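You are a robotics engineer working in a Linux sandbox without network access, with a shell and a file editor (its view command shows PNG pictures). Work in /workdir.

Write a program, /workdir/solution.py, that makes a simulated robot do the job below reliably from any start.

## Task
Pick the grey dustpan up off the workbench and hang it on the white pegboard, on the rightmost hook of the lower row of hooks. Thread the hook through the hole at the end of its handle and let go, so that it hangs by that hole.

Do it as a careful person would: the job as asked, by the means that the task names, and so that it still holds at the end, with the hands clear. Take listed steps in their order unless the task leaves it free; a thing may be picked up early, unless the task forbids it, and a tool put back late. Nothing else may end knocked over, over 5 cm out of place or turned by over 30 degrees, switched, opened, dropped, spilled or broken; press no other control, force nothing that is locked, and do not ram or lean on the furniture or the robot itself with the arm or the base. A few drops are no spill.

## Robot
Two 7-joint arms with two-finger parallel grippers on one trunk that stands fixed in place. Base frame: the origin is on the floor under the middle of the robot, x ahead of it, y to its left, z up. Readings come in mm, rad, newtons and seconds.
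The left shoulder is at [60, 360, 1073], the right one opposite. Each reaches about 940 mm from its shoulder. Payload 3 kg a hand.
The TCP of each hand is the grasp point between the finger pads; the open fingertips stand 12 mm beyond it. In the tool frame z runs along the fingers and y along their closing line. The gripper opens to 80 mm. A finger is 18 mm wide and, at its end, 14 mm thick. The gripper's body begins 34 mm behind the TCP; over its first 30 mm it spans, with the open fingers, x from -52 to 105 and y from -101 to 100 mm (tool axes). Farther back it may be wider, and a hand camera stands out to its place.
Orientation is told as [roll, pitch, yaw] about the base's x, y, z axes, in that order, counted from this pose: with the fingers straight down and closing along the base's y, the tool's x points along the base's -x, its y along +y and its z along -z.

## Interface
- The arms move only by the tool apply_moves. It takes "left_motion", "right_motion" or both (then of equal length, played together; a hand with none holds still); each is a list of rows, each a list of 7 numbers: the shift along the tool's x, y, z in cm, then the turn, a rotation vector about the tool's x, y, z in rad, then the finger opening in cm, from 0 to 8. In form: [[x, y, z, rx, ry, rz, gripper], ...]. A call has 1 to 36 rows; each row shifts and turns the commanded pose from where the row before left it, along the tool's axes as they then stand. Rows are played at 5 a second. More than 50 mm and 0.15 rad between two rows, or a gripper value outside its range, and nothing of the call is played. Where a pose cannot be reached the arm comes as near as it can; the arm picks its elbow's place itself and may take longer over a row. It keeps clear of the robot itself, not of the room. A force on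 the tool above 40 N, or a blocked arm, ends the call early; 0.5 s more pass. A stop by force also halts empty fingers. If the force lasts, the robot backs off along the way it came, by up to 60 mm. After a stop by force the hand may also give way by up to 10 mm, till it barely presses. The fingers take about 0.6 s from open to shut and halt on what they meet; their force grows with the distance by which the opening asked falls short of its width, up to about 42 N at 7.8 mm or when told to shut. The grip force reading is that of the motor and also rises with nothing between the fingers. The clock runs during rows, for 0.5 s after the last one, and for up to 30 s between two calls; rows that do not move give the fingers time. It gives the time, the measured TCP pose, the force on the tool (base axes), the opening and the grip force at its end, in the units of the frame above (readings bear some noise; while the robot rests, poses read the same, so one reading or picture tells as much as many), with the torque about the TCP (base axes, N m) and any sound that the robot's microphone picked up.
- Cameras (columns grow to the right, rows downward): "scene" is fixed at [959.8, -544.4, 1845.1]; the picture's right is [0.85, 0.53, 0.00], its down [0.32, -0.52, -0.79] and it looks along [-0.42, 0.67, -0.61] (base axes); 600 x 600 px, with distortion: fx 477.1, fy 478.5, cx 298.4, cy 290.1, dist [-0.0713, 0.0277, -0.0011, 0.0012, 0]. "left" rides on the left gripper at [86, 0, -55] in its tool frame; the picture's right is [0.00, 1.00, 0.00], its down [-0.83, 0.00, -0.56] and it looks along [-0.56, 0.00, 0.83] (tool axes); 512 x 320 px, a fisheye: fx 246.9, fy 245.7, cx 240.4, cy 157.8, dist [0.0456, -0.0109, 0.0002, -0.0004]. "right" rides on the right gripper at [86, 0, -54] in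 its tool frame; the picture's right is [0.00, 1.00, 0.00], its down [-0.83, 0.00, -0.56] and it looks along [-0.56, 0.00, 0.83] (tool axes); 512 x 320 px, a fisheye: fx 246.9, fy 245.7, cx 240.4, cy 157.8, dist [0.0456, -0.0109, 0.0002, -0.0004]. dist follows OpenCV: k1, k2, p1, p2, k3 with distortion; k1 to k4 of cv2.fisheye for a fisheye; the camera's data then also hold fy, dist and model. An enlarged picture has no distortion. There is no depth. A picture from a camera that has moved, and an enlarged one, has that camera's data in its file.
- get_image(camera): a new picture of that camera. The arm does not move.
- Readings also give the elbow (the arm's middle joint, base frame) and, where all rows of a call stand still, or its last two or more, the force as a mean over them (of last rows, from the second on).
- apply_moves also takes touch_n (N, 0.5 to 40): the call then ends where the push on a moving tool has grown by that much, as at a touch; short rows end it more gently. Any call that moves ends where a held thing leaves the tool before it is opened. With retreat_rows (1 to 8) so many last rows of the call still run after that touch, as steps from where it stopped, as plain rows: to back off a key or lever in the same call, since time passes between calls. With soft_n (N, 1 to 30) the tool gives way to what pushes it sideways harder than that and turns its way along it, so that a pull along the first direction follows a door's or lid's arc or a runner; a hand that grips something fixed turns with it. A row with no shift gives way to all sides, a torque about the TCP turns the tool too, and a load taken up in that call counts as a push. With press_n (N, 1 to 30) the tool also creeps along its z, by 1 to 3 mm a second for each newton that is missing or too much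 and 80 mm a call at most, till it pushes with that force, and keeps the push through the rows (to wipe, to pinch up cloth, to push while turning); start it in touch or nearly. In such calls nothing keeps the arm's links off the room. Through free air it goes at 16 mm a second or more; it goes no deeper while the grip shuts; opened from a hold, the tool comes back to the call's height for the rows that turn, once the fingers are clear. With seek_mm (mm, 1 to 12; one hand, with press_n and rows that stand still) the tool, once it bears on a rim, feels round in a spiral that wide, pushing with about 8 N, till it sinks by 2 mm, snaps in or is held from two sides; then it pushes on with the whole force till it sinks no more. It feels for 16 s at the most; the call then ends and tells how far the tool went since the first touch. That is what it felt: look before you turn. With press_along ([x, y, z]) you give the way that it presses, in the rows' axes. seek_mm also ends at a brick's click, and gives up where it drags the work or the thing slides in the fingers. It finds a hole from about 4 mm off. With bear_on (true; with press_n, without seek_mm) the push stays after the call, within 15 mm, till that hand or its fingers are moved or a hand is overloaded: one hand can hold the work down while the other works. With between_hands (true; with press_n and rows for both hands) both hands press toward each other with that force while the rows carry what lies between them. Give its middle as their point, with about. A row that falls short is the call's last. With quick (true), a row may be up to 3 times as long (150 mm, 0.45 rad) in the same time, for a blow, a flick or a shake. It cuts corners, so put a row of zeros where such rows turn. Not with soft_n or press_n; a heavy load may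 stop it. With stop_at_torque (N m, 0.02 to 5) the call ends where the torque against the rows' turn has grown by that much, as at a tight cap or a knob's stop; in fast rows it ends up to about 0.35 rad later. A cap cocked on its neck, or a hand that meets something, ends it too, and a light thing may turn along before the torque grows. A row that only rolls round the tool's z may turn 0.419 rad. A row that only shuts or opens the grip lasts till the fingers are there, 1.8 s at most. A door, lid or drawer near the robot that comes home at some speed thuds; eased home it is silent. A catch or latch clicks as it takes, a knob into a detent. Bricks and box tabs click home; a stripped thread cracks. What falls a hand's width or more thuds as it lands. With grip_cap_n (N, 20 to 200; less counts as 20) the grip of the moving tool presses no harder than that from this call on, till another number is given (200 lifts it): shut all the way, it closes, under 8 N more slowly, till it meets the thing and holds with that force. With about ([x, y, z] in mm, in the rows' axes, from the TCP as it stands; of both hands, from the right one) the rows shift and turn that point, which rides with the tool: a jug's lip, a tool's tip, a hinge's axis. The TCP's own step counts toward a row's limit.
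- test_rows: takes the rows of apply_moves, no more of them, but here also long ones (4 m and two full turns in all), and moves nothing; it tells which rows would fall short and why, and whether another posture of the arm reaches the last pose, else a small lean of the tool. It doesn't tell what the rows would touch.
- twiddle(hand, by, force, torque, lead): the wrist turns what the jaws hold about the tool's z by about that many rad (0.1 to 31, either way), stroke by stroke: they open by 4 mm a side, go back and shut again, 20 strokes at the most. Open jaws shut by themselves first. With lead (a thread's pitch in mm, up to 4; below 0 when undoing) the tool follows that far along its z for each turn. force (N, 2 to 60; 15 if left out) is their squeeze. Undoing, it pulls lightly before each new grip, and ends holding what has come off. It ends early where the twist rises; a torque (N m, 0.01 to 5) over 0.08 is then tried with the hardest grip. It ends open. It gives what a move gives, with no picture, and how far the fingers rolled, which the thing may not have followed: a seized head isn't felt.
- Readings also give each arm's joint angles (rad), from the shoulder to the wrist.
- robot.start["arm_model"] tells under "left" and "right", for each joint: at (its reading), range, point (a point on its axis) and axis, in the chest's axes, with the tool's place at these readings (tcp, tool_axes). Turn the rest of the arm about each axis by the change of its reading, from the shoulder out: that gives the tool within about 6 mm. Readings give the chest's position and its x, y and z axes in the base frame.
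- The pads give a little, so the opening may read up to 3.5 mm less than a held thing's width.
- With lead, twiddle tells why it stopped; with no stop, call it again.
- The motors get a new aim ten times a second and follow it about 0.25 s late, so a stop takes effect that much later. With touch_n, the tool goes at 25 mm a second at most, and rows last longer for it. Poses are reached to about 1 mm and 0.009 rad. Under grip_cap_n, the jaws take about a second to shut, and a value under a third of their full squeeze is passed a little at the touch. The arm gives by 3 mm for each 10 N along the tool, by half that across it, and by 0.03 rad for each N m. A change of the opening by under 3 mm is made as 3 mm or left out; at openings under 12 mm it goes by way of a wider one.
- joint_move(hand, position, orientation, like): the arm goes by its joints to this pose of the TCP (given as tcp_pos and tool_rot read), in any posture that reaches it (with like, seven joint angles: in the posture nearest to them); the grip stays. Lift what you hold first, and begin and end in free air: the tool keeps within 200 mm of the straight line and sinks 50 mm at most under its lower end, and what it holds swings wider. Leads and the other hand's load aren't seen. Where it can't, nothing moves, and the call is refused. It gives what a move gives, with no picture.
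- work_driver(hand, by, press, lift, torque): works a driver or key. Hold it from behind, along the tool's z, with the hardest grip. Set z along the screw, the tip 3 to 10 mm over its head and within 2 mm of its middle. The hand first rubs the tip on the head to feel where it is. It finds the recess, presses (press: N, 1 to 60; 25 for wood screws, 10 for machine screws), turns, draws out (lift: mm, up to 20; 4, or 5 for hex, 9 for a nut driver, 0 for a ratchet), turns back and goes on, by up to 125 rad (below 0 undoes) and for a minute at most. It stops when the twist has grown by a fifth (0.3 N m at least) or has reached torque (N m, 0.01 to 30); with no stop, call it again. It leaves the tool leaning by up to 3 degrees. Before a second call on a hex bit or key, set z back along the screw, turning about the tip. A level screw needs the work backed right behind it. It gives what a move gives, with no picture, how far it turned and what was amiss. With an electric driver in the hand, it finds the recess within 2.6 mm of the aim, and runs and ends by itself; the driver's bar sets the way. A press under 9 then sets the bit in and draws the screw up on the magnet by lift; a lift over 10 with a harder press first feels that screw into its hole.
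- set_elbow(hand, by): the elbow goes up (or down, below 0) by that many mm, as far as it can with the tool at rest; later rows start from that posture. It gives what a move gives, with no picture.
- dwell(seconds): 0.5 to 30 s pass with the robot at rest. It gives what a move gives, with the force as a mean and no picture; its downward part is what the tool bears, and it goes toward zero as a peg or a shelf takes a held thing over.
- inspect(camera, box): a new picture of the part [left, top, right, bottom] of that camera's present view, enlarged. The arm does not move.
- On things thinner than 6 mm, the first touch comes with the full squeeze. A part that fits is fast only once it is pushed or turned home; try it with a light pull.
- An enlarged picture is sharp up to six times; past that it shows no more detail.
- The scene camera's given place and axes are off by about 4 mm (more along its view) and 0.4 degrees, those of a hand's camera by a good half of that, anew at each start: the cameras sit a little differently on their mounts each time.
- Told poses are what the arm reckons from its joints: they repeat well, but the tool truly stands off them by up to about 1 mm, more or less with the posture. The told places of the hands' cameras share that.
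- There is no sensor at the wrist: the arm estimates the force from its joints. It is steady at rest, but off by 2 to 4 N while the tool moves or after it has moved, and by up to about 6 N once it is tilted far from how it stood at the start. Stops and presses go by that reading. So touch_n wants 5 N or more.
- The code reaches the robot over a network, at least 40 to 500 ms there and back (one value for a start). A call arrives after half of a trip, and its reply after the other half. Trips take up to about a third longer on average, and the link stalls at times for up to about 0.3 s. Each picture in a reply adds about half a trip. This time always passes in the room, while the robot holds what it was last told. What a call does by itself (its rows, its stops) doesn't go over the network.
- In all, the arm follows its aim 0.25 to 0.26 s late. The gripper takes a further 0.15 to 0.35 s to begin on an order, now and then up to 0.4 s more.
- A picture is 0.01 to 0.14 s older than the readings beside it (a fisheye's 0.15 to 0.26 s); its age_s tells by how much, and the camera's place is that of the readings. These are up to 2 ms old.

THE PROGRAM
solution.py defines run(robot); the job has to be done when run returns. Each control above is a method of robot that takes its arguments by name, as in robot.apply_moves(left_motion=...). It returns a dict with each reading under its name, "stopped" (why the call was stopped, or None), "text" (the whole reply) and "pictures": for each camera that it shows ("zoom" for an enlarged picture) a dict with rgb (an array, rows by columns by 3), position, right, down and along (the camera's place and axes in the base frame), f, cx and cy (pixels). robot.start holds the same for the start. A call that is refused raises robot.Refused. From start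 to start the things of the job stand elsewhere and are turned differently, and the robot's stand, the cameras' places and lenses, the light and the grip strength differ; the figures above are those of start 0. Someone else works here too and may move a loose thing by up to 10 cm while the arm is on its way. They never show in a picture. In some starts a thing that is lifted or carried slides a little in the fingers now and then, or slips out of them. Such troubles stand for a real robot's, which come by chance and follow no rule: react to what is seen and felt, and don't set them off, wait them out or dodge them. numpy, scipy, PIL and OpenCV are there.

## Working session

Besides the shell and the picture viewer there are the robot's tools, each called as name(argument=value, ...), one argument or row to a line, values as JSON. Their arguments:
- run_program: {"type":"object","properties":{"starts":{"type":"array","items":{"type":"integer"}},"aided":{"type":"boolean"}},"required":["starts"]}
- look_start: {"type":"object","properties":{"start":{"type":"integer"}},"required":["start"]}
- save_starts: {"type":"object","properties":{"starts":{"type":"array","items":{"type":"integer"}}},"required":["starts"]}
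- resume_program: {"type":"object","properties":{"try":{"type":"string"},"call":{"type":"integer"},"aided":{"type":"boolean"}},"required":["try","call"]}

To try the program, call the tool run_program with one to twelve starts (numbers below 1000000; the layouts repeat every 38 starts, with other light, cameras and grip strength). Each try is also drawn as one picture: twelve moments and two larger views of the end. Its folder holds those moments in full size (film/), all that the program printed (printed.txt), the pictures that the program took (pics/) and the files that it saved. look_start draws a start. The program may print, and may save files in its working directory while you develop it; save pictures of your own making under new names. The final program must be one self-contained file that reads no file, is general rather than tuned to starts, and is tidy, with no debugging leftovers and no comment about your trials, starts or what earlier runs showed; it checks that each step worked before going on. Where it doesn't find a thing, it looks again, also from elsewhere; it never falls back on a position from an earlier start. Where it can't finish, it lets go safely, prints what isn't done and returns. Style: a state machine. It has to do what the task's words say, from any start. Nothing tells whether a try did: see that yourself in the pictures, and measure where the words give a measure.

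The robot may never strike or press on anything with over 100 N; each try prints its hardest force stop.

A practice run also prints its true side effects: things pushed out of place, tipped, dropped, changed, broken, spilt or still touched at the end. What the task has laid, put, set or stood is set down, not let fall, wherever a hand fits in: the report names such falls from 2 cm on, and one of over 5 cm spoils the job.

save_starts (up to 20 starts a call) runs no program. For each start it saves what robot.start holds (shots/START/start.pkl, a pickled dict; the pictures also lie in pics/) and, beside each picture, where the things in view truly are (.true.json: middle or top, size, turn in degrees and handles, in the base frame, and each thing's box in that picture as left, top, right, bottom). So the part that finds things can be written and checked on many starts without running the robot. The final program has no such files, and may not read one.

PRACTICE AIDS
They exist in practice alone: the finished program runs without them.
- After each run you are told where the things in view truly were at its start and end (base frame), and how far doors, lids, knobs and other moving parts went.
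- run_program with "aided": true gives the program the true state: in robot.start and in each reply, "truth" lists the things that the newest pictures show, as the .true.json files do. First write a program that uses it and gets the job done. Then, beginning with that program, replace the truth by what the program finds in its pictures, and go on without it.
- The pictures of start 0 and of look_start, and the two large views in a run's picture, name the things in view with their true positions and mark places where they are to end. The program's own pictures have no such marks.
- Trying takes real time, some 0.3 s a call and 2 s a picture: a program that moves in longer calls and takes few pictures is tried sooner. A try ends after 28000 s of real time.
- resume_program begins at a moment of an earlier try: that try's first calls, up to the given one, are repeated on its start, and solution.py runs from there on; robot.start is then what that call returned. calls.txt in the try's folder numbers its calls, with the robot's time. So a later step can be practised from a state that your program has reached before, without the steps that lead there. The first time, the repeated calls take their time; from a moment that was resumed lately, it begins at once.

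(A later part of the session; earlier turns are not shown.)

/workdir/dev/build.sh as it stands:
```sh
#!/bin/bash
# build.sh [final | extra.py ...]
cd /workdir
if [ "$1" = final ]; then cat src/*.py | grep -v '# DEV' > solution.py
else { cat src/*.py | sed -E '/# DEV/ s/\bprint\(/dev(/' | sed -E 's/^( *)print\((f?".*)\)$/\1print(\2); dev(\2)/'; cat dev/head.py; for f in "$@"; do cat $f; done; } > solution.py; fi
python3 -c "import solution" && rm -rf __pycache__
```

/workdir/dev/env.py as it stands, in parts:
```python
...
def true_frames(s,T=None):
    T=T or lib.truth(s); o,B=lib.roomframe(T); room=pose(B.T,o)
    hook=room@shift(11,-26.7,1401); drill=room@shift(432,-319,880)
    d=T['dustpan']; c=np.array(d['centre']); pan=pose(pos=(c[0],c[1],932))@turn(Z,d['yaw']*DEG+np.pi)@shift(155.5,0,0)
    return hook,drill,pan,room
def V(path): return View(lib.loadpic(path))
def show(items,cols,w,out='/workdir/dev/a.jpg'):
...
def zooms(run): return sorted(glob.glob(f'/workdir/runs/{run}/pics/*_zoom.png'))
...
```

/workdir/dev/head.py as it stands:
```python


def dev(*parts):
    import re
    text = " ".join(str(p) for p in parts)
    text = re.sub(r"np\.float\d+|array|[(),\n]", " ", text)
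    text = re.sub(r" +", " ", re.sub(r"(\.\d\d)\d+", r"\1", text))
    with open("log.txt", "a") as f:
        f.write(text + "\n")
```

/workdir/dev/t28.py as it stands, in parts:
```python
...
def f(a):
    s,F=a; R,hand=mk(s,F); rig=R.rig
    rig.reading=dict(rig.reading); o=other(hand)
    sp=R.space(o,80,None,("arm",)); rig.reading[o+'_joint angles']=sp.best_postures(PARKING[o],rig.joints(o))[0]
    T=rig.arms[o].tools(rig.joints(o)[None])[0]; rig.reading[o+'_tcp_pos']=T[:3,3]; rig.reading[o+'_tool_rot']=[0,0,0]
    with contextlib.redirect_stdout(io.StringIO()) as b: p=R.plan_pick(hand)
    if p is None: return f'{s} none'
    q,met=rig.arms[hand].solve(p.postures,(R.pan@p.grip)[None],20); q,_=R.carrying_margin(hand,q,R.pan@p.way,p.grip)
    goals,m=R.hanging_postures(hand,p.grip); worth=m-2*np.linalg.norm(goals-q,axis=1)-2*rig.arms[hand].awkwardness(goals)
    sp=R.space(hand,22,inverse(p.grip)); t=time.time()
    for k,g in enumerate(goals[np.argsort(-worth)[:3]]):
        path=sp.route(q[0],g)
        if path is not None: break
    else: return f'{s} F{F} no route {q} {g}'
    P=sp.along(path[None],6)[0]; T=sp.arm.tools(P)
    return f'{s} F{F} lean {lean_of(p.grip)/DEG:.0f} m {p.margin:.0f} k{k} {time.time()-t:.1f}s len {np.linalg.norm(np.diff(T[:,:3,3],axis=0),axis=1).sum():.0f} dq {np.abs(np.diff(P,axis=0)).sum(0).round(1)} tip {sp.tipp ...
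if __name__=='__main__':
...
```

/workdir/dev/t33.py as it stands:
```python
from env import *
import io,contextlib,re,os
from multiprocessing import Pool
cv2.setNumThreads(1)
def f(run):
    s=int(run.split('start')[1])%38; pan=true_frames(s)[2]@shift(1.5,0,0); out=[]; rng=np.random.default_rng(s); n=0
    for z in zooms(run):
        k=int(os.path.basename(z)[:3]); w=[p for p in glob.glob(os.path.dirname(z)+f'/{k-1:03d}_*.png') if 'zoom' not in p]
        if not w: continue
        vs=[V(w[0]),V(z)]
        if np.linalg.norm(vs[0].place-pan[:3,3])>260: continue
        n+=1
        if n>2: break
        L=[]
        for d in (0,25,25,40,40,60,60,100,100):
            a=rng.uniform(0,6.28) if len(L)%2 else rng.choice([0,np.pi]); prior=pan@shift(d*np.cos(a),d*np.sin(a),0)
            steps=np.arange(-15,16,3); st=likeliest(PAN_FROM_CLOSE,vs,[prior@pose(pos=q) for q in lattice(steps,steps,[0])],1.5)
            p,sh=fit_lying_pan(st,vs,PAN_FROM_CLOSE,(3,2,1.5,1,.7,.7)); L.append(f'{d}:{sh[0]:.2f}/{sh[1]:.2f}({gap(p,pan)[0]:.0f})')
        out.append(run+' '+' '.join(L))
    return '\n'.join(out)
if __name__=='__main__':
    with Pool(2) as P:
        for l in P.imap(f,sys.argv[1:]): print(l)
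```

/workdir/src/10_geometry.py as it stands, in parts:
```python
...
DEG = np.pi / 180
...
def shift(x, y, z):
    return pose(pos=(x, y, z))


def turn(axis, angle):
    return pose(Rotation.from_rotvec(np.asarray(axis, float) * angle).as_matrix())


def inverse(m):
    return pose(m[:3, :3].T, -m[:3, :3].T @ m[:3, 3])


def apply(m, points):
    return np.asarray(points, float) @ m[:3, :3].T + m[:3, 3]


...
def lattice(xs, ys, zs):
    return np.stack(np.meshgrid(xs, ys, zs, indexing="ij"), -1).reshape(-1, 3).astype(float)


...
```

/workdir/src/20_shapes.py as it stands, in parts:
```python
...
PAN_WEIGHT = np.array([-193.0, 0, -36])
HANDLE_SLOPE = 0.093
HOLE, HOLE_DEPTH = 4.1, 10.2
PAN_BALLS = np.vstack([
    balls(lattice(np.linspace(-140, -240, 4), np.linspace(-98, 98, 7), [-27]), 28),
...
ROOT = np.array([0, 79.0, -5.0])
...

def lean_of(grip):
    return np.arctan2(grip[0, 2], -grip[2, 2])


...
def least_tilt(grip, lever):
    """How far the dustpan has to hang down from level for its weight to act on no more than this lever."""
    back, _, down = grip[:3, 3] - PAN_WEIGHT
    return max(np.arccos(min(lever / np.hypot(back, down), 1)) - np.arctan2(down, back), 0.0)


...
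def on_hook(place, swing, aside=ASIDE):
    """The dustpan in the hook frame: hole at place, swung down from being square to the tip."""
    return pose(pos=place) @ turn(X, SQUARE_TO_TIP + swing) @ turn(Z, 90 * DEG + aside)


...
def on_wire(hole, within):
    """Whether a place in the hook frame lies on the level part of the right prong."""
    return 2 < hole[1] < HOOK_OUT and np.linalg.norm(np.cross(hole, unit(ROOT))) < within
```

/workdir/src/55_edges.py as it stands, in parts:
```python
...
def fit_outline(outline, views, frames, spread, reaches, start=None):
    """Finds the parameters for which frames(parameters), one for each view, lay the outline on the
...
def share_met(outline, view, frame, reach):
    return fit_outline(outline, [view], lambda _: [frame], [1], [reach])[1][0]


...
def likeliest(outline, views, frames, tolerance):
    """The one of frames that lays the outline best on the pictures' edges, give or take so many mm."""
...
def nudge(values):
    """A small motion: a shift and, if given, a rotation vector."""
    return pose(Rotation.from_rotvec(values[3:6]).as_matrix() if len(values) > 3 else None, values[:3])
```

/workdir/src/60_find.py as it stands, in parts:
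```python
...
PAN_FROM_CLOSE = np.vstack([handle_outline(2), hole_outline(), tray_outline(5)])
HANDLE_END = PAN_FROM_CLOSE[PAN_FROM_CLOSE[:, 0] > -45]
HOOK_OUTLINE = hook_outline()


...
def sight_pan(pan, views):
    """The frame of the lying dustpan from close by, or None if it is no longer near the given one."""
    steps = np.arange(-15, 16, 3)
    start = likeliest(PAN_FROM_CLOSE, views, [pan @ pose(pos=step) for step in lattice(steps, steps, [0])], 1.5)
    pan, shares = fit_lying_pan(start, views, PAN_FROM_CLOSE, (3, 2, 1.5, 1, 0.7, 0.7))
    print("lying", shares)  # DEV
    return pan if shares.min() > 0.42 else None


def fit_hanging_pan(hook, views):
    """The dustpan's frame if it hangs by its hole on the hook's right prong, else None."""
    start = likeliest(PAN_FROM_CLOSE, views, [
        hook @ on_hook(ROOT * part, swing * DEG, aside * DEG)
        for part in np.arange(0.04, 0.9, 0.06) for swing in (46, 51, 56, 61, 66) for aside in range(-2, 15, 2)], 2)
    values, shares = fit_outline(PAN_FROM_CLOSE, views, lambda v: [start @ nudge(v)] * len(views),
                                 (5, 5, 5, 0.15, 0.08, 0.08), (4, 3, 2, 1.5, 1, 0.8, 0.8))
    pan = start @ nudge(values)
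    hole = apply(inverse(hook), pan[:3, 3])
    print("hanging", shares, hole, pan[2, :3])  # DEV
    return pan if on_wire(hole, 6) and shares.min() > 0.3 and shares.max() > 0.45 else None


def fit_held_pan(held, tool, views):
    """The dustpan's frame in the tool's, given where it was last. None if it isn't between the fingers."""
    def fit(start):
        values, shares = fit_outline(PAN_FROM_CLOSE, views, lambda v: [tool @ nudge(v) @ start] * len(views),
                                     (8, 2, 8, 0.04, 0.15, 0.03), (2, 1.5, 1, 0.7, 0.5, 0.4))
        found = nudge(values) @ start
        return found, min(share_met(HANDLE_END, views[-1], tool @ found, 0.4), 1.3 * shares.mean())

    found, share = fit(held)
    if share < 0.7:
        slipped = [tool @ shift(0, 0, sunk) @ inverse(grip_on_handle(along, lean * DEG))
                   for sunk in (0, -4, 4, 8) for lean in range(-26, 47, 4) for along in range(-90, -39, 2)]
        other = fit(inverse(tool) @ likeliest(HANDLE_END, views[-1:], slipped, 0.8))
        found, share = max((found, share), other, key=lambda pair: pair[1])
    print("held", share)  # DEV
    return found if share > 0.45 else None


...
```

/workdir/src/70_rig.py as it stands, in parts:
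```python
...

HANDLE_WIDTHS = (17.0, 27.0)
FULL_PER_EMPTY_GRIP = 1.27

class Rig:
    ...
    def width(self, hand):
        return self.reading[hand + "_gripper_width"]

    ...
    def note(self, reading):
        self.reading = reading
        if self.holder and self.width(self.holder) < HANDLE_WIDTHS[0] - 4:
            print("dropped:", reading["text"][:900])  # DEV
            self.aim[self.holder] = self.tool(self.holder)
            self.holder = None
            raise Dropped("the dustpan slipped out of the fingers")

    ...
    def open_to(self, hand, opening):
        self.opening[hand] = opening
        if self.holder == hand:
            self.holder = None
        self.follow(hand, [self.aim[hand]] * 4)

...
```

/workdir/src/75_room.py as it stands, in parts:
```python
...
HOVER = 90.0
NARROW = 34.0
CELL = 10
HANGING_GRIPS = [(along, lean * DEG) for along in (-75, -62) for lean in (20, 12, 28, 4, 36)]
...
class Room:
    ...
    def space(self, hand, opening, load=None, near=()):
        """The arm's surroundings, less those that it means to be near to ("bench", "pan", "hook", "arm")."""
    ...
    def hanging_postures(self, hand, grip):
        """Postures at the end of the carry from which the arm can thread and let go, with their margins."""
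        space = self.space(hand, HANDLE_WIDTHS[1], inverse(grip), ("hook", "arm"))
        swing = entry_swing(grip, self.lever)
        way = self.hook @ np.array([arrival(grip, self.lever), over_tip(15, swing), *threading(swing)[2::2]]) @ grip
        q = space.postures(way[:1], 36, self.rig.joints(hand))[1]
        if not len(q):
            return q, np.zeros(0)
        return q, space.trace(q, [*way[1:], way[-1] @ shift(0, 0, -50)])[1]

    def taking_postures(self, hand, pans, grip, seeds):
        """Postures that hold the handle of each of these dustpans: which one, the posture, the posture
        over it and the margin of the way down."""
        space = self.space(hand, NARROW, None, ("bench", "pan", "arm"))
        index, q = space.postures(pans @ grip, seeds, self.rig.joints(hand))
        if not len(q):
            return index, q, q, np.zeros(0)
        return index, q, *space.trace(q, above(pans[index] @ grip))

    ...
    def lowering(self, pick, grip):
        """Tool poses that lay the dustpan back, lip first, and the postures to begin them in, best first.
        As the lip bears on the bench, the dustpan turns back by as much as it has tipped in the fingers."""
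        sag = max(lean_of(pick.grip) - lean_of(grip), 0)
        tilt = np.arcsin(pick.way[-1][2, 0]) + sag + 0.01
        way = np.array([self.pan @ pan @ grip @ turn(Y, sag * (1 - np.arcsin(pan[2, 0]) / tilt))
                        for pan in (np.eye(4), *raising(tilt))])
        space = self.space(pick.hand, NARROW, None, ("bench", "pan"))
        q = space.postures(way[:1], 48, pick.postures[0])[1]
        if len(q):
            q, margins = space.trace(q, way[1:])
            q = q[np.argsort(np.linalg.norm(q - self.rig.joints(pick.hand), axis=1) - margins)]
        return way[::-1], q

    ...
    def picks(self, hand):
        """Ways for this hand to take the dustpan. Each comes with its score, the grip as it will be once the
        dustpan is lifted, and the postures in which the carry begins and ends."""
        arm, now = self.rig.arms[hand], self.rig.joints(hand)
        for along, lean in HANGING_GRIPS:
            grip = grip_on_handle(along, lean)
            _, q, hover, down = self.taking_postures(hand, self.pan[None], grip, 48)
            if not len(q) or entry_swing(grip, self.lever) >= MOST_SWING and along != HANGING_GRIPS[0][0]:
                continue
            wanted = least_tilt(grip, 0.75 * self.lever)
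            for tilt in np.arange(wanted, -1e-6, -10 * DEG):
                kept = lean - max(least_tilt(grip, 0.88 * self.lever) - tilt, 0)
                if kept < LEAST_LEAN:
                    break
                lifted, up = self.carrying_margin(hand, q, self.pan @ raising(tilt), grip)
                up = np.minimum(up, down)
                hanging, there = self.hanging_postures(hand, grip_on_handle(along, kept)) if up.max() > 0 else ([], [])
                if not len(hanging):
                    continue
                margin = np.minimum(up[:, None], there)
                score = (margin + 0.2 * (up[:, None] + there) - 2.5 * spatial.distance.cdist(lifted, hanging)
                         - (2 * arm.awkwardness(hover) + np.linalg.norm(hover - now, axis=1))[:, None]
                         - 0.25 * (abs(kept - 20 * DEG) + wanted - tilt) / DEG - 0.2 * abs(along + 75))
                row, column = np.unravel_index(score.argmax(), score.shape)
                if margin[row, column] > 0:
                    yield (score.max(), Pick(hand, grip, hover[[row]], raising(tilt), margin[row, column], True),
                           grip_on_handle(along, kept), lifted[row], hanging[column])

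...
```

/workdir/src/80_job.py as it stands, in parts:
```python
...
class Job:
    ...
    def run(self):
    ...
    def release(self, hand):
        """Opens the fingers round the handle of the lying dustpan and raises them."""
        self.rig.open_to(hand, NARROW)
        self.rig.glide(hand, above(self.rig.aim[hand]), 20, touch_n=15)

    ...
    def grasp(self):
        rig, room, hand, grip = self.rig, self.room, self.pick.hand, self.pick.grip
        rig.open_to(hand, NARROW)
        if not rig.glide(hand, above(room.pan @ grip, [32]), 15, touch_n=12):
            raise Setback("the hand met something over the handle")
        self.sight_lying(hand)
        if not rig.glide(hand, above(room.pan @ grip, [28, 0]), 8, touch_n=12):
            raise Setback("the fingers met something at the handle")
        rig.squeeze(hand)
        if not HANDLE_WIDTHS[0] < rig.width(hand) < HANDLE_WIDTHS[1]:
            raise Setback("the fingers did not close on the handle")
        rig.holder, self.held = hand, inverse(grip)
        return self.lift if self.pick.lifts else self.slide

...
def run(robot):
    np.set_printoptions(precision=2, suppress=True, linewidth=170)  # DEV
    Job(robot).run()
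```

```bash
cd /workdir/dev; sed -i "s|L.append(f'{d}:{sh\[0\]:.2f}/{sh\[1\]:.2f}({gap(p,pan)\[0\]:.0f})')|e=share_met(PAN_FROM_CLOSE[PAN_FROM_CLOSE[:,0]>-7],vs[1],p,.7); L.append(f'{sh.mean():.2f}/{e:.2f}({gap(p,pan)[0]:.0f})')|" t33.py; OMP_NUM_THREADS=1 python3 t33.py 025_start{0,8,17,24,26,36} $(cd ../runs; ls -d 02[0-4]_start* | tail -6)
```

```text
025_start0 0.64/0.66(3) 0.29/0.13(21) 0.41/0.23(25) 0.44/0.08(19) 0.44/0.08(19) 0.20/0.14(55) 0.30/0.00(45) 0.12/0.00(110) 0.26/0.27(86)
025_start0 0.64/0.66(3) 0.27/0.07(22) 0.38/0.24(28) 0.41/0.11(25) 0.38/0.24(28) 0.17/0.09(48) 0.33/0.21(75) 0.07/0.00(111) 0.32/0.00(98)
025_start8 0.72/0.61(3) 0.43/0.14(10) 0.43/0.14(10) 0.30/0.01(22) 0.42/0.24(23) 0.08/0.00(52) 0.43/0.20(34) 0.08/0.01(98) 0.29/0.18(83)
025_start8 0.73/0.48(3) 0.29/0.06(9) 0.46/0.15(8) 0.45/0.25(27) 0.39/0.00(23) 0.22/0.01(74) 0.48/0.23(35) 0.34/0.00(116) 0.28/0.00(89)
025_start17 0.74/0.76(5) 0.74/0.76(5) 0.39/0.32(7) 0.38/0.25(40) 0.37/0.16(40) 0.26/0.14(44) 0.36/0.00(43) 0.18/0.11(104) 0.24/0.16(94)
025_start17 0.66/0.80(4) 0.19/0.16(7) 0.56/0.38(6) 0.33/0.07(23) 0.28/0.23(24) 0.21/0.09(46) 0.33/0.00(51) 0.07/0.00(79) 0.19/0.26(90)
025_start24 0.55/0.64(3) 0.49/0.24(5) 0.44/0.13(14) 0.27/0.18(21) 0.32/0.09(28) 0.21/0.21(41) 0.23/0.15(60) 0.15/0.20(105) 0.17/0.22(89)
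025_start24 0.42/0.55(3) 0.44/0.28(13) 0.31/0.38(7) 0.24/0.25(51) 0.23/0.17(26) 0.31/0.35(58) 0.26/0.16(55) 0.21/0.00(85) 0.16/0.00(82)
025_start26 0.70/0.43(3) 0.31/0.07(24) 0.55/0.23(8) 0.43/0.10(18) 0.40/0.06(23) 0.09/0.00(54) 0.46/0.20(39) 0.27/0.18(83) 0.38/0.25(84)
025_start26 0.61/0.33(2) 0.26/0.12(9) 0.50/0.24(20) 0.23/0.21(53) 0.48/0.21(22) 0.43/0.25(46) 0.43/0.25(46) 0.22/0.00(88) 0.25/0.00(80)
025_start36 0.65/0.65(3) 0.57/0.60(3) 0.44/0.27(10) 0.18/0.00(39) 0.33/0.30(25) 0.20/0.07(70) 0.37/0.00(43) 0.29/0.18(97) 0.28/0.18(97)
025_start36 0.58/0.69(3) 0.29/0.09(20) 0.43/0.31(10) 0.21/0.07(39) 0.35/0.14(23) 0.19/0.07(69) 0.30/0.00(45) 0.23/0.10(97) 0.18/0.00(106)
023_start12 0.82/0.86(1) 0.41/0.02(23) 0.41/0.02(23) 0.39/0.03(22) 0.41/0.02(23) 0.20/0.08(66) 0.37/0.00(40) 0.28/0.00(83) 0.21/0.24(84)
023_start12 0.79/0.82(1) 0.79/0.82(1) 0.43/0.22(9) 0.30/0.00(41) 0.32/0.27(46) 0.28/0.00(45) 0.29/0.00(44) 0.11/0.00(82) 0.19/0.26(85)
023_start2 0.77/0.81(2) 0.36/0.03(24) 0.42/0.16(9) 0.37/0.07(23) 0.37/0.03(30) 0.28/0.06(35) 0.31/0.00(40) 0.38/0.00(110) 0.20/0.21(86)
023_start2 0.71/0.84(1) 0.41/0.17(8) 0.44/0.35(8) 0.23/0.19(21) 0.37/0.07(35) 0.24/0.11(46) 0.31/0.00(41) 0.21/0.22(94) 0.12/0.00(86)
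023_start22 0.67/0.63(3) 0.34/0.15(9) 0.39/0.23(8) 0.23/0.15(36) 0.38/0.16(27) 0.39/0.22(37) 0.37/0.21(38) 0.19/0.00(86) 0.15/0.00(100)
023_start22 0.60/0.57(3) 0.32/0.20(23) 0.42/0.24(7) 0.37/0.29(20) 0.37/0.00(41) 0.26/0.20(58) 0.24/0.19(59) 0.21/0.25(90) 0.18/0.00(116)
023_start34 0.72/0.75(2) 0.39/0.23(4) 0.38/0.19(25) 0.35/0.04(24) 0.38/0.19(25) 0.26/0.17(47) 0.26/0.17(47) 0.25/0.00(113) 0.22/0.00(85)
023_start34 0.64/0.74(3) 0.64/0.74(3) 0.40/0.11(31) 0.40/0.11(31) 0.26/0.07(53) 0.27/0.05(40) 0.26/0.06(53) 0.19/0.00(109) 0.26/0.14(89)
023_start5 0.76/0.81(4) 0.32/0.06(10) 0.56/0.33(6) 0.43/0.24(38) 0.43/0.19(33) 0.23/0.00(44) 0.31/0.00(40) 0.15/0.09(110) 0.28/0.16(110)
023_start5 0.75/0.84(3) 0.46/0.24(8) 0.46/0.24(8) 0.38/0.10(30) 0.39/0.11(30) 0.21/0.04(64) 0.26/0.21(54) 0.18/0.21(98) 0.11/0.00(83)
024_start34 0.72/0.76(3) 0.38/0.22(4) 0.37/0.19(25) 0.36/0.06(24) 0.37/0.19(25) 0.26/0.21(45) 0.26/0.21(45) 0.14/0.00(120) 0.22/0.00(84)
024_start34 0.64/0.75(3) 0.64/0.75(3) 0.43/0.11(31) 0.43/0.11(31) 0.26/0.08(50) 0.28/0.02(39) 0.26/0.08(53) 0.19/0.00(109) 0.27/0.21(87)
```

```bash
cd /workdir && python3 - <<'EOF'
p='src/60_find.py'; s=open(p).read()
s=s.replace('''HANDLE_END = PAN_FROM_CLOSE[PAN_FROM_CLOSE[:, 0] > -45]
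''','''HANDLE_END = PAN_FROM_CLOSE[PAN_FROM_CLOSE[:, 0] > -45]
HANDLE_EYE = PAN_FROM_CLOSE[PAN_FROM_CLOSE[:, 0] > -7]
''')
s=s.replace('''    print("lying", shares)  # DEV
    return pan if shares.min() > 0.42 else None
''','''    print("lying", shares, share_met(HANDLE_EYE, views[-1], pan, 0.7))  # DEV
    return pan if shares.mean() + share_met(HANDLE_EYE, views[-1], pan, 0.7) > 0.85 else None
''')
open(p,'w').write(s)

p='src/20_shapes.py'; s=open(p).read()
s=s.replace('''HANDLE_SLOPE = 0.093
''','''HANDLE_SLOPE = 0.093
HANDLE_WIDTH, HANDLE_HEIGHT = 22.0, 20.0
''')
s=s.replace('''def lean_of(grip):''','''def width_in(grip):
    """How far apart the fingers stand when they hold the handle so."""
    return np.abs(grip[1:3, 1]) @ (HANDLE_WIDTH, HANDLE_HEIGHT)


def lean_of(grip):''')
open(p,'w').write(s)

p='src/70_rig.py'; s=open(p).read()
s=s.replace("HANDLE_WIDTHS = (17.0, 27.0)\n","")
s=s.replace("< HANDLE_WIDTHS[0] - 4:","< 0.6 * HANDLE_WIDTH:")
open(p,'w').write(s)

p='src/75_room.py'; s=open(p).read()
s=s.replace("NARROW = 34.0\n","PLAY = 12.0\n")
s=s.replace("HANDLE_WIDTHS[1]","HANDLE_WIDTH")
s=s.replace('self.space(hand, NARROW, None,','self.space(hand, width_in(grip) + PLAY, None,')
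s=s.replace('self.space(pick.hand, NARROW, None,','self.space(pick.hand, HANDLE_WIDTH + PLAY, None,')
s=s.replace('''            wanted = least_tilt(grip, 0.75 * self.lever)
''','''            if not (self.hanging_postures(hand, grip)[1] > 0).any():
                continue
            wanted = least_tilt(grip, 0.75 * self.lever)
''')
open(p,'w').write(s)

p='src/80_job.py'; s=open(p).read()
s=s.replace("self.rig.open_to(hand, NARROW)","self.rig.open_to(hand, width_in(self.pick.grip) + PLAY)")
s=s.replace("        rig.open_to(hand, NARROW)","        rig.open_to(hand, width_in(grip) + PLAY)")
s=s.replace("if not HANDLE_WIDTHS[0] < rig.width(hand) < HANDLE_WIDTHS[1]:","if abs(rig.width(hand) - width_in(grip)) > 5:")
open(p,'w').write(s)
EOF
grep -n "NARROW\|HANDLE_WIDTHS" src/*; cd dev; cat > t34.py <<'EOF'
from env import *
import io,contextlib,re,os
from multiprocessing import Pool
cv2.setNumThreads(1)
def get(run):
    log=open(f'../runs/{run}/log.txt').read()
    if '== check' not in log: return
    s=int(run.split('start')[1])%38; hook=true_frames(s)[0]
    m=re.findall(r'hook at \[ ?(\S+) +(\S+) +(\S+?) ?\] \[ ?(\S+) +(\S+) +(\S+?) ?\]',log)[-1]; m=np.array(m,float); hook=shift(*m[:3])@turn(Z,m[5]*DEG)
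    n=log.count('\nhanging'); out=[]
    for z in zooms(run)[-n:]:
        k=int(os.path.basename(z)[:3]); w=glob.glob(os.path.dirname(z)+f'/{k-1:03d}_*.png')[0]; out.append([V(w),V(z)])
    return hook,out
def f(run):
    g=get(run)
    if not g: return []
    hook,VS=g; R=[]
    for vs in VS:
        with contextlib.redirect_stdout(io.StringIO()) as b: t=time.time(); p=fit_hanging_pan(hook,vs)
        R.append((run,vs[1],p,b.getvalue().strip().replace('\n',' | ')+f' {time.time()-t:.1f}s'))
    return R
if __name__=='__main__':
    with Pool(2) as P: R=sum(P.map(f,sys.argv[1:]),[])
    for r in R: print(r[0],r[2] is not None,r[3])
    show([(r[1],r[0],*([(PAN_FROM_CLOSE,r[2])] if r[2] is not None else [])) for r in R[:15]],5,380)
EOF
OMP_NUM_THREADS=1 python3 t34.py $(cd ../runs; ls -d 02[2-5]_start*)
```

```text
multiprocessing.pool.RemoteTraceback: 
"""
Traceback (most recent call last):
  File "/workdir/dev/t34.py", line 15, in f
    g=get(run)
  File "/workdir/dev/t34.py", line 6, in get
    log=open(f'../runs/{run}/log.txt').read()
        ~~~~^^^^^^^^^^^^^^^^^^^^^^^^^^
FileNotFoundError: [Errno 2] No such file or directory: '../runs/023_start12/log.txt'
"""

The above exception was the direct cause of the following exception:

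Traceback (most recent call last):
  File "/workdir/dev/t34.py", line 23, in <module>
    with Pool(2) as P: R=sum(P.map(f,sys.argv[1:]),[])
                             ~~~~~^^^^^^^^^^^^^^^^
FileNotFoundError: [Errno 2] No such file or directory: '../runs/023_start12/log.txt'
```

View /workdir/dev/a.jpg

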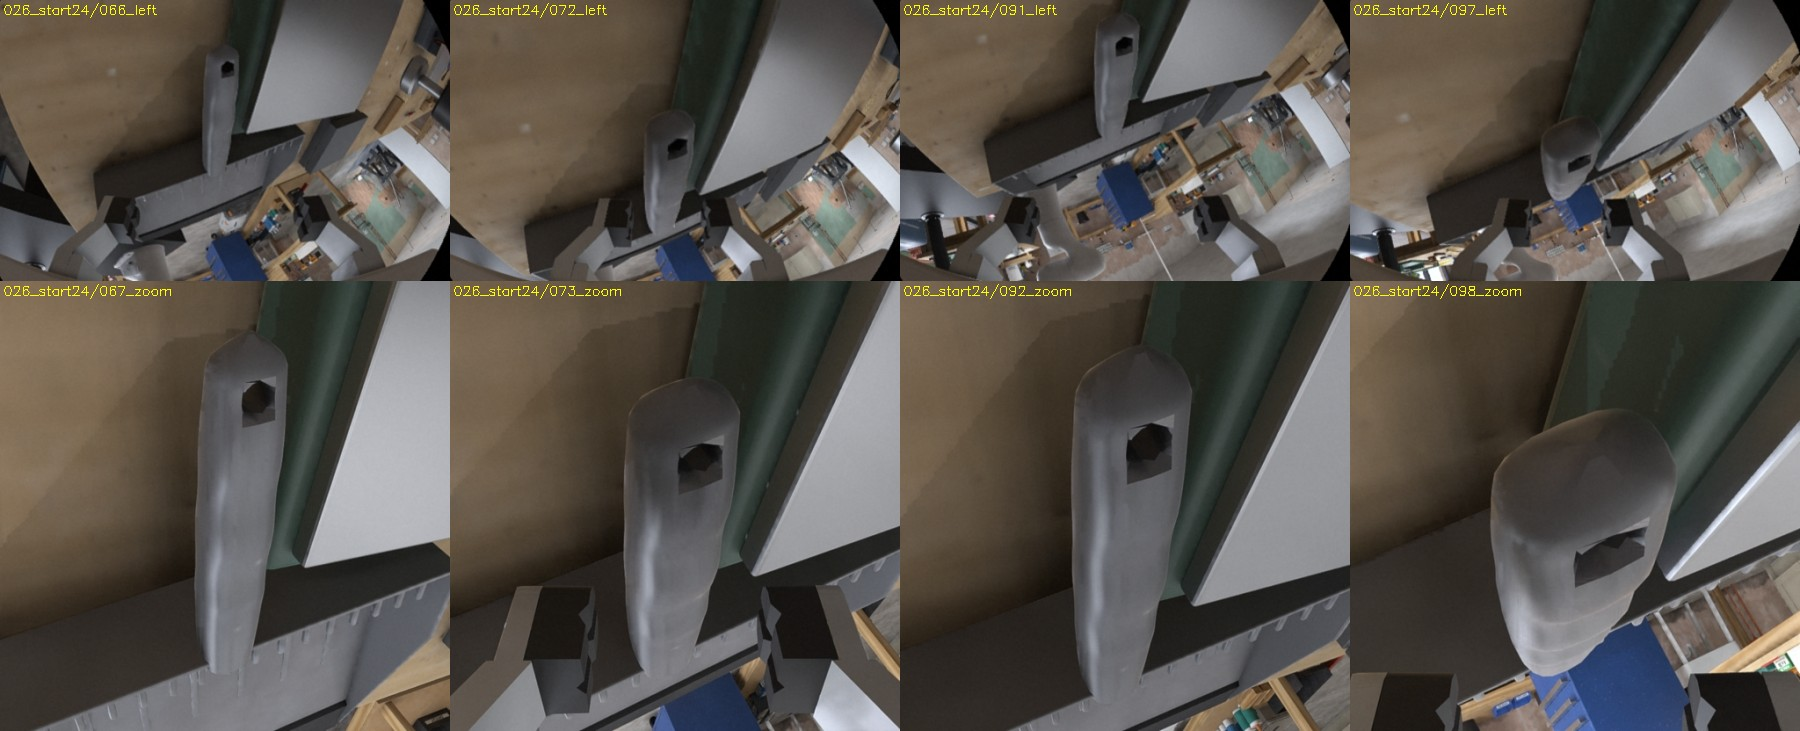

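```bash
cd /workdir/dev; grep -h -A1 "hook at" ../runs/023_start12/printed.txt | head; python3 - <<'EOF'
s=open('t34.py').read()
s=s.replace("log=open(f'../runs/{run}/log.txt').read()","log=open(f'../runs/{run}/log.txt' if os.path.exists(f'../runs/{run}/log.txt') else f'../runs/{run}/printed.txt').read()")
open('t34.py','w').write(s)
EOF
OMP_NUM_THREADS=1 python3 t34.py $(cd ../runs; ls -d 02[2-5]_start*) 2>&1 | tail -20
```

```text
hook at [ 790.62  -79.38 1401.62] [ -0.    -0.   -90.45]
== plan 49.8
  File "/workdir/dev/t34.py", line 15, in f
    g=get(run)
  File "/workdir/dev/t34.py", line 9, in get
    m=re.findall(r'hook at \[ ?(\S+) +(\S+) +(\S+?) ?\] \[ ?(\S+) +(\S+) +(\S+?) ?\]',log)[-1]; m=np.array(m,float); hook=shift(*m[:3])@turn(Z,m[5]*DEG)
      ~~~~~~~~~~~~~~~~~~~~~~~~~~~~~~~~~~~~~~~~~~~~~~~~~~~~~~~~~~~~~~~~~~~~~~~~~~~~~~~~~~~~^^^^
IndexError: list index out of range
"""

The above exception was the direct cause of the following exception:

Traceback (most recent call last):
  File "/workdir/dev/t34.py", line 23, in <module>
    with Pool(2) as P: R=sum(P.map(f,sys.argv[1:]),[])
                             ~~~~~^^^^^^^^^^^^^^^^
IndexError: list index out of range
```

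```bash
cd /workdir/dev; python3 - <<'EOF'
s=open('t34.py').read()
a=s.index("    m=re.findall"); b=s.index("    n=log.count")
s=s[:a]+"    m=np.array(re.findall(r'-?\\d+\\.?\\d*',re.findall(r'hook at.*',log)[-1]),float); hook=shift(*m[:3])@turn(Z,m[5]*DEG)\n"+s[b:]
open('t34.py','w').write(s)
EOF
OMP_NUM_THREADS=1 python3 t34.py $(cd ../runs; ls -d 02[3-5]_start*) 2>&1 | tail -20
```

```text
023_start1 False hanging [0.35 0.4 ] [ 1.63 49.54 -0.76] [ 0.95 -0.08  0.29] 1.0s
023_start1 True hanging [0.55 0.67] [-1.13 11.24 -3.23] [ 0.98 -0.07  0.17] 0.8s
023_start12 False hanging [0.33 0.39] [-0.11 52.11 -1.05] [ 0.95 -0.1   0.29] 0.8s
023_start12 True hanging [0.62 0.66] [-0.29  8.34 -0.08] [ 0.98 -0.08  0.16] 0.8s
023_start2 False hanging [0.37 0.43] [ 0.3  60.89 -4.33] [ 0.93 -0.08  0.35] 0.8s
023_start22 False hanging [0.36 0.39] [ 0.18 51.2   0.57] [ 0.94 -0.09  0.32] 1.0s
023_start22 True hanging [0.56 0.67] [-0.27  8.84  0.61] [ 0.98 -0.09  0.17] 0.8s
023_start5 True hanging [0.52 0.66] [-0.32 18.15 -3.34] [ 0.98 -0.07  0.19] 0.8s
024_start34 True hanging [0.62 0.79] [ 2.9  18.48 -2.29] [ 0.98 -0.07  0.18] 0.8s
025_start0 True hanging [0.56 0.69] [ 0.66 20.5  -2.04] [ 0.98 -0.08  0.2 ] 0.8s
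025_start17 True hanging [0.56 0.75] [-0.78 18.84 -0.32] [ 0.98 -0.06  0.19] 0.8s
025_start36 True hanging [0.38 0.53] [-1.47 18.76 -2.42] [ 0.99 -0.07  0.1 ] 0.8s
025_start8 False hanging [0.3  0.36] [-0.34 37.62 -1.22] [ 0.99 -0.06  0.16] 0.7s
```

View /workdir/dev/a.jpg

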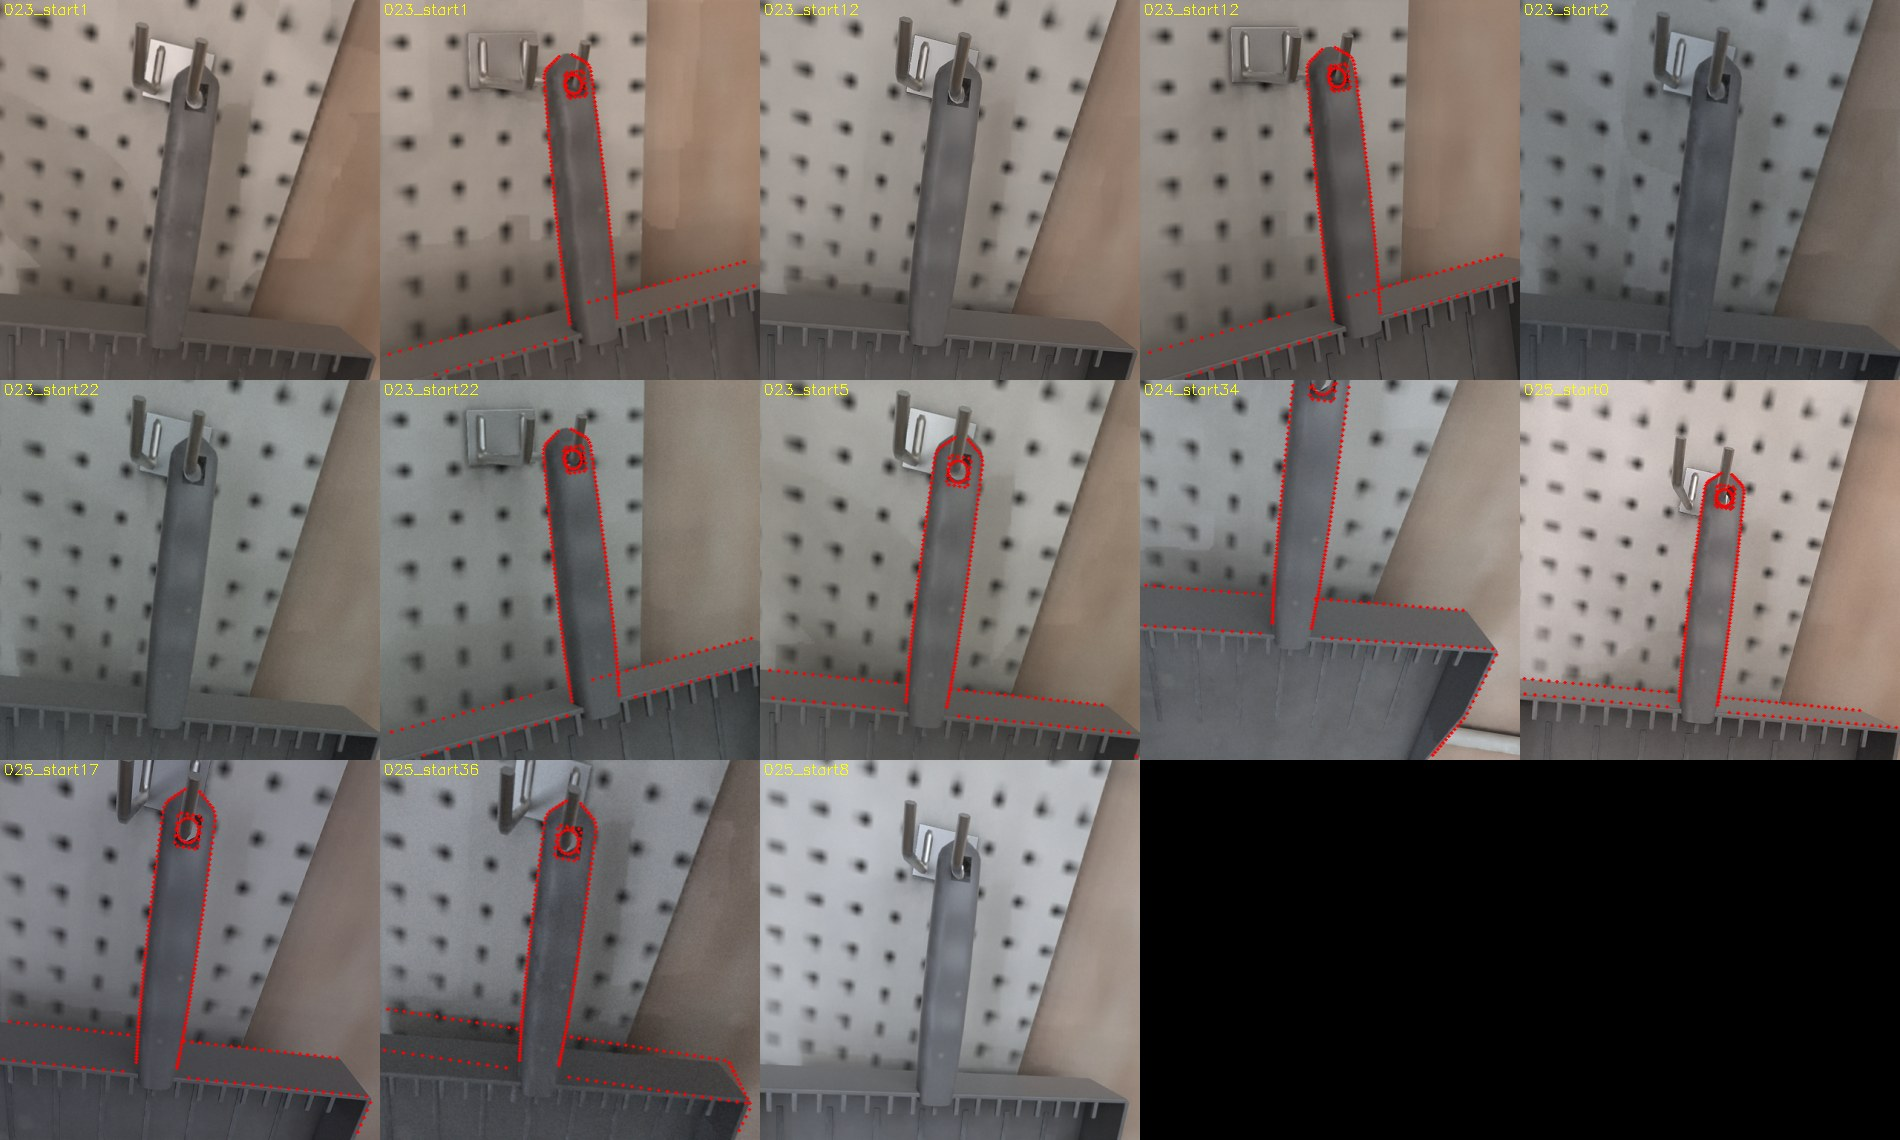

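```bash
cd /workdir && python3 - <<'EOF'
p='src/60_find.py'; s=open(p).read()
a=s.index('def fit_hanging_pan'); b=s.index('def fit_held_pan')
s=s[:a]+'''def fit_hanging_pan(hook, views):
    """The dustpan's frame if it hangs by its hole on the hook's right prong, else None."""
    fits = []
    for parts in np.linspace(0.04, 0.9, 16).reshape(4, 4):
        start = likeliest(PAN_FROM_CLOSE, views, [
            hook @ on_hook(ROOT * part, swing, aside) @ turn(X, twist) for part in parts
            for swing, aside, twist in lattice([51, 55, 59], [1, 4, 7], range(-15, 16, 5)) * DEG], 2)
        values, shares = fit_outline(PAN_FROM_CLOSE, views, lambda v: [start @ nudge(v)] * len(views),
                                     (5, 5, 5, 0.15, 0.08, 0.08), (4, 3, 2, 1.5, 1, 0.8, 0.8))
        fits.append((shares.mean(), start @ nudge(values)))
    share, pan = max(fits, key=lambda fit: fit[0])
    print("hanging", np.array([f[0] for f in fits]), apply(inverse(hook), pan[:3, 3]), pan[2, :3])  # DEV
    return pan if share > 0.47 and on_wire(apply(inverse(hook), pan[:3, 3]), 6) else None


'''+s[b:]
open(p,'w').write(s)
EOF
cd dev; OMP_NUM_THREADS=1 python3 t34.py $(cd ../runs; ls -d 02[3-5]_start*) 2>&1 | tail -20; cd ..; dev/build.sh
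```

```text
023_start1 True hanging [0.59 0.59 0.47 0.39] [ 2.29 14.96 -2.34] [ 0.98 -0.07  0.19] 1.4s
023_start1 True hanging [0.61 0.61 0.42 0.22] [-1.   11.62 -3.29] [ 0.98 -0.07  0.18] 1.3s
023_start12 True hanging [0.63 0.62 0.6  0.41] [ 2.1  14.68 -1.41] [ 0.98 -0.07  0.18] 1.3s
023_start12 True hanging [0.65 0.66 0.23 0.24] [ 1.9  14.48 -0.74] [ 0.98 -0.07  0.18] 1.3s
023_start2 True hanging [0.59 0.58 0.43 0.38] [-0.74 11.15 -1.21] [ 0.98 -0.08  0.18] 1.3s
023_start22 True hanging [0.61 0.61 0.59 0.43] [ 1.56 18.51 -1.69] [ 0.98 -0.07  0.2 ] 1.3s
023_start22 True hanging [0.61 0.61 0.31 0.27] [-0.12  9.3   0.48] [ 0.98 -0.09  0.17] 1.3s
023_start5 True hanging [0.61 0.59 0.38 0.38] [-0.57 14.49 -2.04] [ 0.98 -0.07  0.19] 1.3s
024_start34 True hanging [0.72 0.72 0.72 0.25] [ 3.29 20.72 -4.03] [ 0.98 -0.06  0.19] 1.5s
025_start0 True hanging [0.62 0.62 0.61 0.34] [ 0.64 14.19 -2.52] [ 0.98 -0.08  0.18] 1.9s
025_start17 True hanging [0.65 0.65 0.64 0.44] [-0.74 19.21 -0.45] [ 0.98 -0.06  0.19] 1.4s
025_start36 True hanging [0.63 0.62 0.6  0.39] [-1.62 19.22 -2.87] [ 0.98 -0.06  0.19] 1.3s
025_start8 True hanging [0.6  0.64 0.63 0.39] [-1.97 16.79 -0.58] [ 0.98 -0.08  0.19] 1.2s
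```

run_program(
  starts=[24,26,34,60,41,42],
)

```text
start 24: the program ran to its end; ended at 205 s after 136 calls; force stops 0; side effects: none; picture: runs/027_start24/film.png
truly, at the start (base frame, mm): dustpan middle [566.0, 19.0, 912.0], turned -126.0 degrees; bottom right pegboard hook top [698.0, 602.0, 1403.0], turned -45.0 degrees
truly, at the end (base frame, mm): dustpan middle [701.0, 570.0, 1244.0], turned -107.0 degrees; bottom right pegboard hook top [698.0, 602.0, 1403.0], turned -45.0 degrees
truly, parts that move: borer switch turns from -12 (shut) to 12 (open) degrees: -12 at the start, -12 to -12 on the way, -12 at the end; borer feed lever turns from 0 (shut) to 80 (open) degrees: -0 at the start, -0 to -0 on the way, -0 at the end; borer spindle slides from 0 (shut) to 55 (open) mm: -0 at the start, -0 to -0 on the way, -0 at the end
Done: the dustpan hangs by its hole on the rightmost hook of the lower row.

start 26: the program ran to its end; ended at 216 s after 132 calls; force stops 0; side effects: none; picture: runs/027_start26/film.png
truly, at the start (base frame, mm): dustpan middle [517.0, -362.0, 912.0], turned 44.0 degrees; bottom right pegboard hook top [627.0, 390.0, 1403.0], turned -45.0 degrees; borer switch middle [656.0, -161.0, 1200.0], turned to -12.0 degrees (shut -12.0, open 12.0)
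truly, at the end (base frame, mm): dustpan middle [630.0, 358.0, 1243.0], turned -109.0 degrees; bottom right pegboard hook top [627.0, 390.0, 1403.0], turned -45.0 degrees; cloth tape reel middle [493.0, 535.0, 1232.0], turned -45.0 degrees; cork block middle [394.0, 634.0, 1223.0], turned -38.0 degrees; masking tape reel middle [302.0, 726.0, 1226.0], turned -45.0 degrees
truly, parts that move: borer switch turns from -12 (shut) to 12 (open) degrees: -12 at the start, -12 to -12 on the way, -12 at the end; borer feed lever turns from 0 (shut) to 80 (open) degrees: -0 at the start, -0 to -0 on the way, -0 at the end; borer spindle slides from 0 (shut) to 55 (open) mm: -0 at the start, -0 to -0 on the way, -0 at the end
Done: the dustpan hangs by its hole on the rightmost hook of the lower row.

start 34: the program ran to its end; ended at 164 s after 116 calls; force stops 0; side effects: none; picture: runs/027_start34/film.png
truly, at the start (base frame, mm): dustpan middle [532.0, 4.0, 912.0], turned -41.0 degrees; bottom right pegboard hook top [769.0, 602.0, 1403.0], turned -45.0 degrees
truly, at the end (base frame, mm): dustpan middle [772.0, 570.0, 1243.0], turned -109.0 degrees; bottom right pegboard hook top [769.0, 602.0, 1403.0], turned -45.0 degrees
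truly, parts that move: borer switch turns from -12 (shut) to 12 (open) degrees: -12 at the start, -12 to -12 on the way, -12 at the end; borer feed lever turns from 0 (shut) to 80 (open) degrees: -0 at the start, -0 to -0 on the way, -0 at the end; borer spindle slides from 0 (shut) to 55 (open) mm: -0 at the start, -0 to -0 on the way, -0 at the end
Done: the dustpan hangs by its hole on the rightmost hook of the lower row.

start 60: the program ran to its end; ended at 204 s after 148 calls; force stops 0; side effects: none; picture: runs/027_start60/film.png
truly, at the start (base frame, mm): dustpan middle [496.0, -110.0, 912.0], turned -54.0 degrees; bottom right pegboard hook top [698.0, 460.0, 1403.0], turned -45.0 degrees; cloth tape reel middle [563.0, 606.0, 1232.0], turned -45.0 degrees
truly, at the end (base frame, mm): dustpan middle [702.0, 429.0, 1243.0], turned -104.0 degrees; bottom right pegboard hook top [698.0, 460.0, 1403.0], turned -45.0 degrees; cloth tape reel middle [563.0, 606.0, 1232.0], turned -45.0 degrees; cork block middle [464.0, 705.0, 1223.0], turned -38.0 degrees
truly, parts that move: borer switch turns from -12 (shut) to 12 (open) degrees: -12 at the start, -12 to -12 on the way, -12 at the end; borer spindle slides from 0 (shut) to 55 (open) mm: -0 at the start, -0 to -0 on the way, -0 at the end; borer feed lever turns from 0 (shut) to 80 (open) degrees: -0 at the start, -0 to -0 on the way, -0 at the end
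lift: the handle's hole is not in view
Done: the dustpan hangs by its hole on the rightmost hook of the lower row.

start 41: the program ran to its end; ended at 151 s after 112 calls; force stops 0; side effects: none; picture: runs/027_start41/film.png
truly, at the start (base frame, mm): dustpan middle [554.0, 43.0, 912.0], turned -164.0 degrees; bottom right pegboard hook top [698.0, 531.0, 1403.0], turned -45.0 degrees
truly, at the end (base frame, mm): dustpan middle [699.0, 498.0, 1244.0], turned -108.0 degrees; bottom right pegboard hook top [698.0, 531.0, 1403.0], turned -45.0 degrees; cloth tape reel middle [563.0, 677.0, 1232.0], turned -45.0 degrees
truly, parts that move: borer switch turns from -12 (shut) to 12 (open) degrees: -12 at the start, -12 to -12 on the way, -12 at the end; borer feed lever turns from 0 (shut) to 80 (open) degrees: -0 at the start, -0 to -0 on the way, -0 at the end; borer spindle slides from 0 (shut) to 55 (open) mm: -0 at the start, -0 to -0 on the way, -0 at the end
Done: the dustpan hangs by its hole on the rightmost hook of the lower row.

start 42: the program ran to its end; ended at 190 s after 114 calls; force stops 0; side effects: none; picture: runs/027_start42/film.png
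truly, at the start (base frame, mm): dustpan middle [595.0, -187.0, 912.0], turned 178.0 degrees; bottom right pegboard hook top [698.0, 531.0, 1403.0], turned -45.0 degrees
truly, at the end (base frame, mm): dustpan middle [700.0, 498.0, 1244.0], turned -109.0 degrees; bottom right pegboard hook top [698.0, 531.0, 1403.0], turned -45.0 degrees; cloth tape reel middle [563.0, 677.0, 1232.0], turned -45.0 degrees
truly, parts that move: borer switch turns from -12 (shut) to 12 (open) degrees: -12 at the start, -12 to -12 on the way, -12 at the end; borer feed lever turns from 0 (shut) to 80 (open) degrees: -0 at the start, -0 to -0 on the way, -0 at the end; borer spindle slides from 0 (shut) to 55 (open) mm: -0 at the start, -0 to -0 on the way, -0 at the end
Done: the dustpan hangs by its hole on the rightmost hook of the lower row.
```

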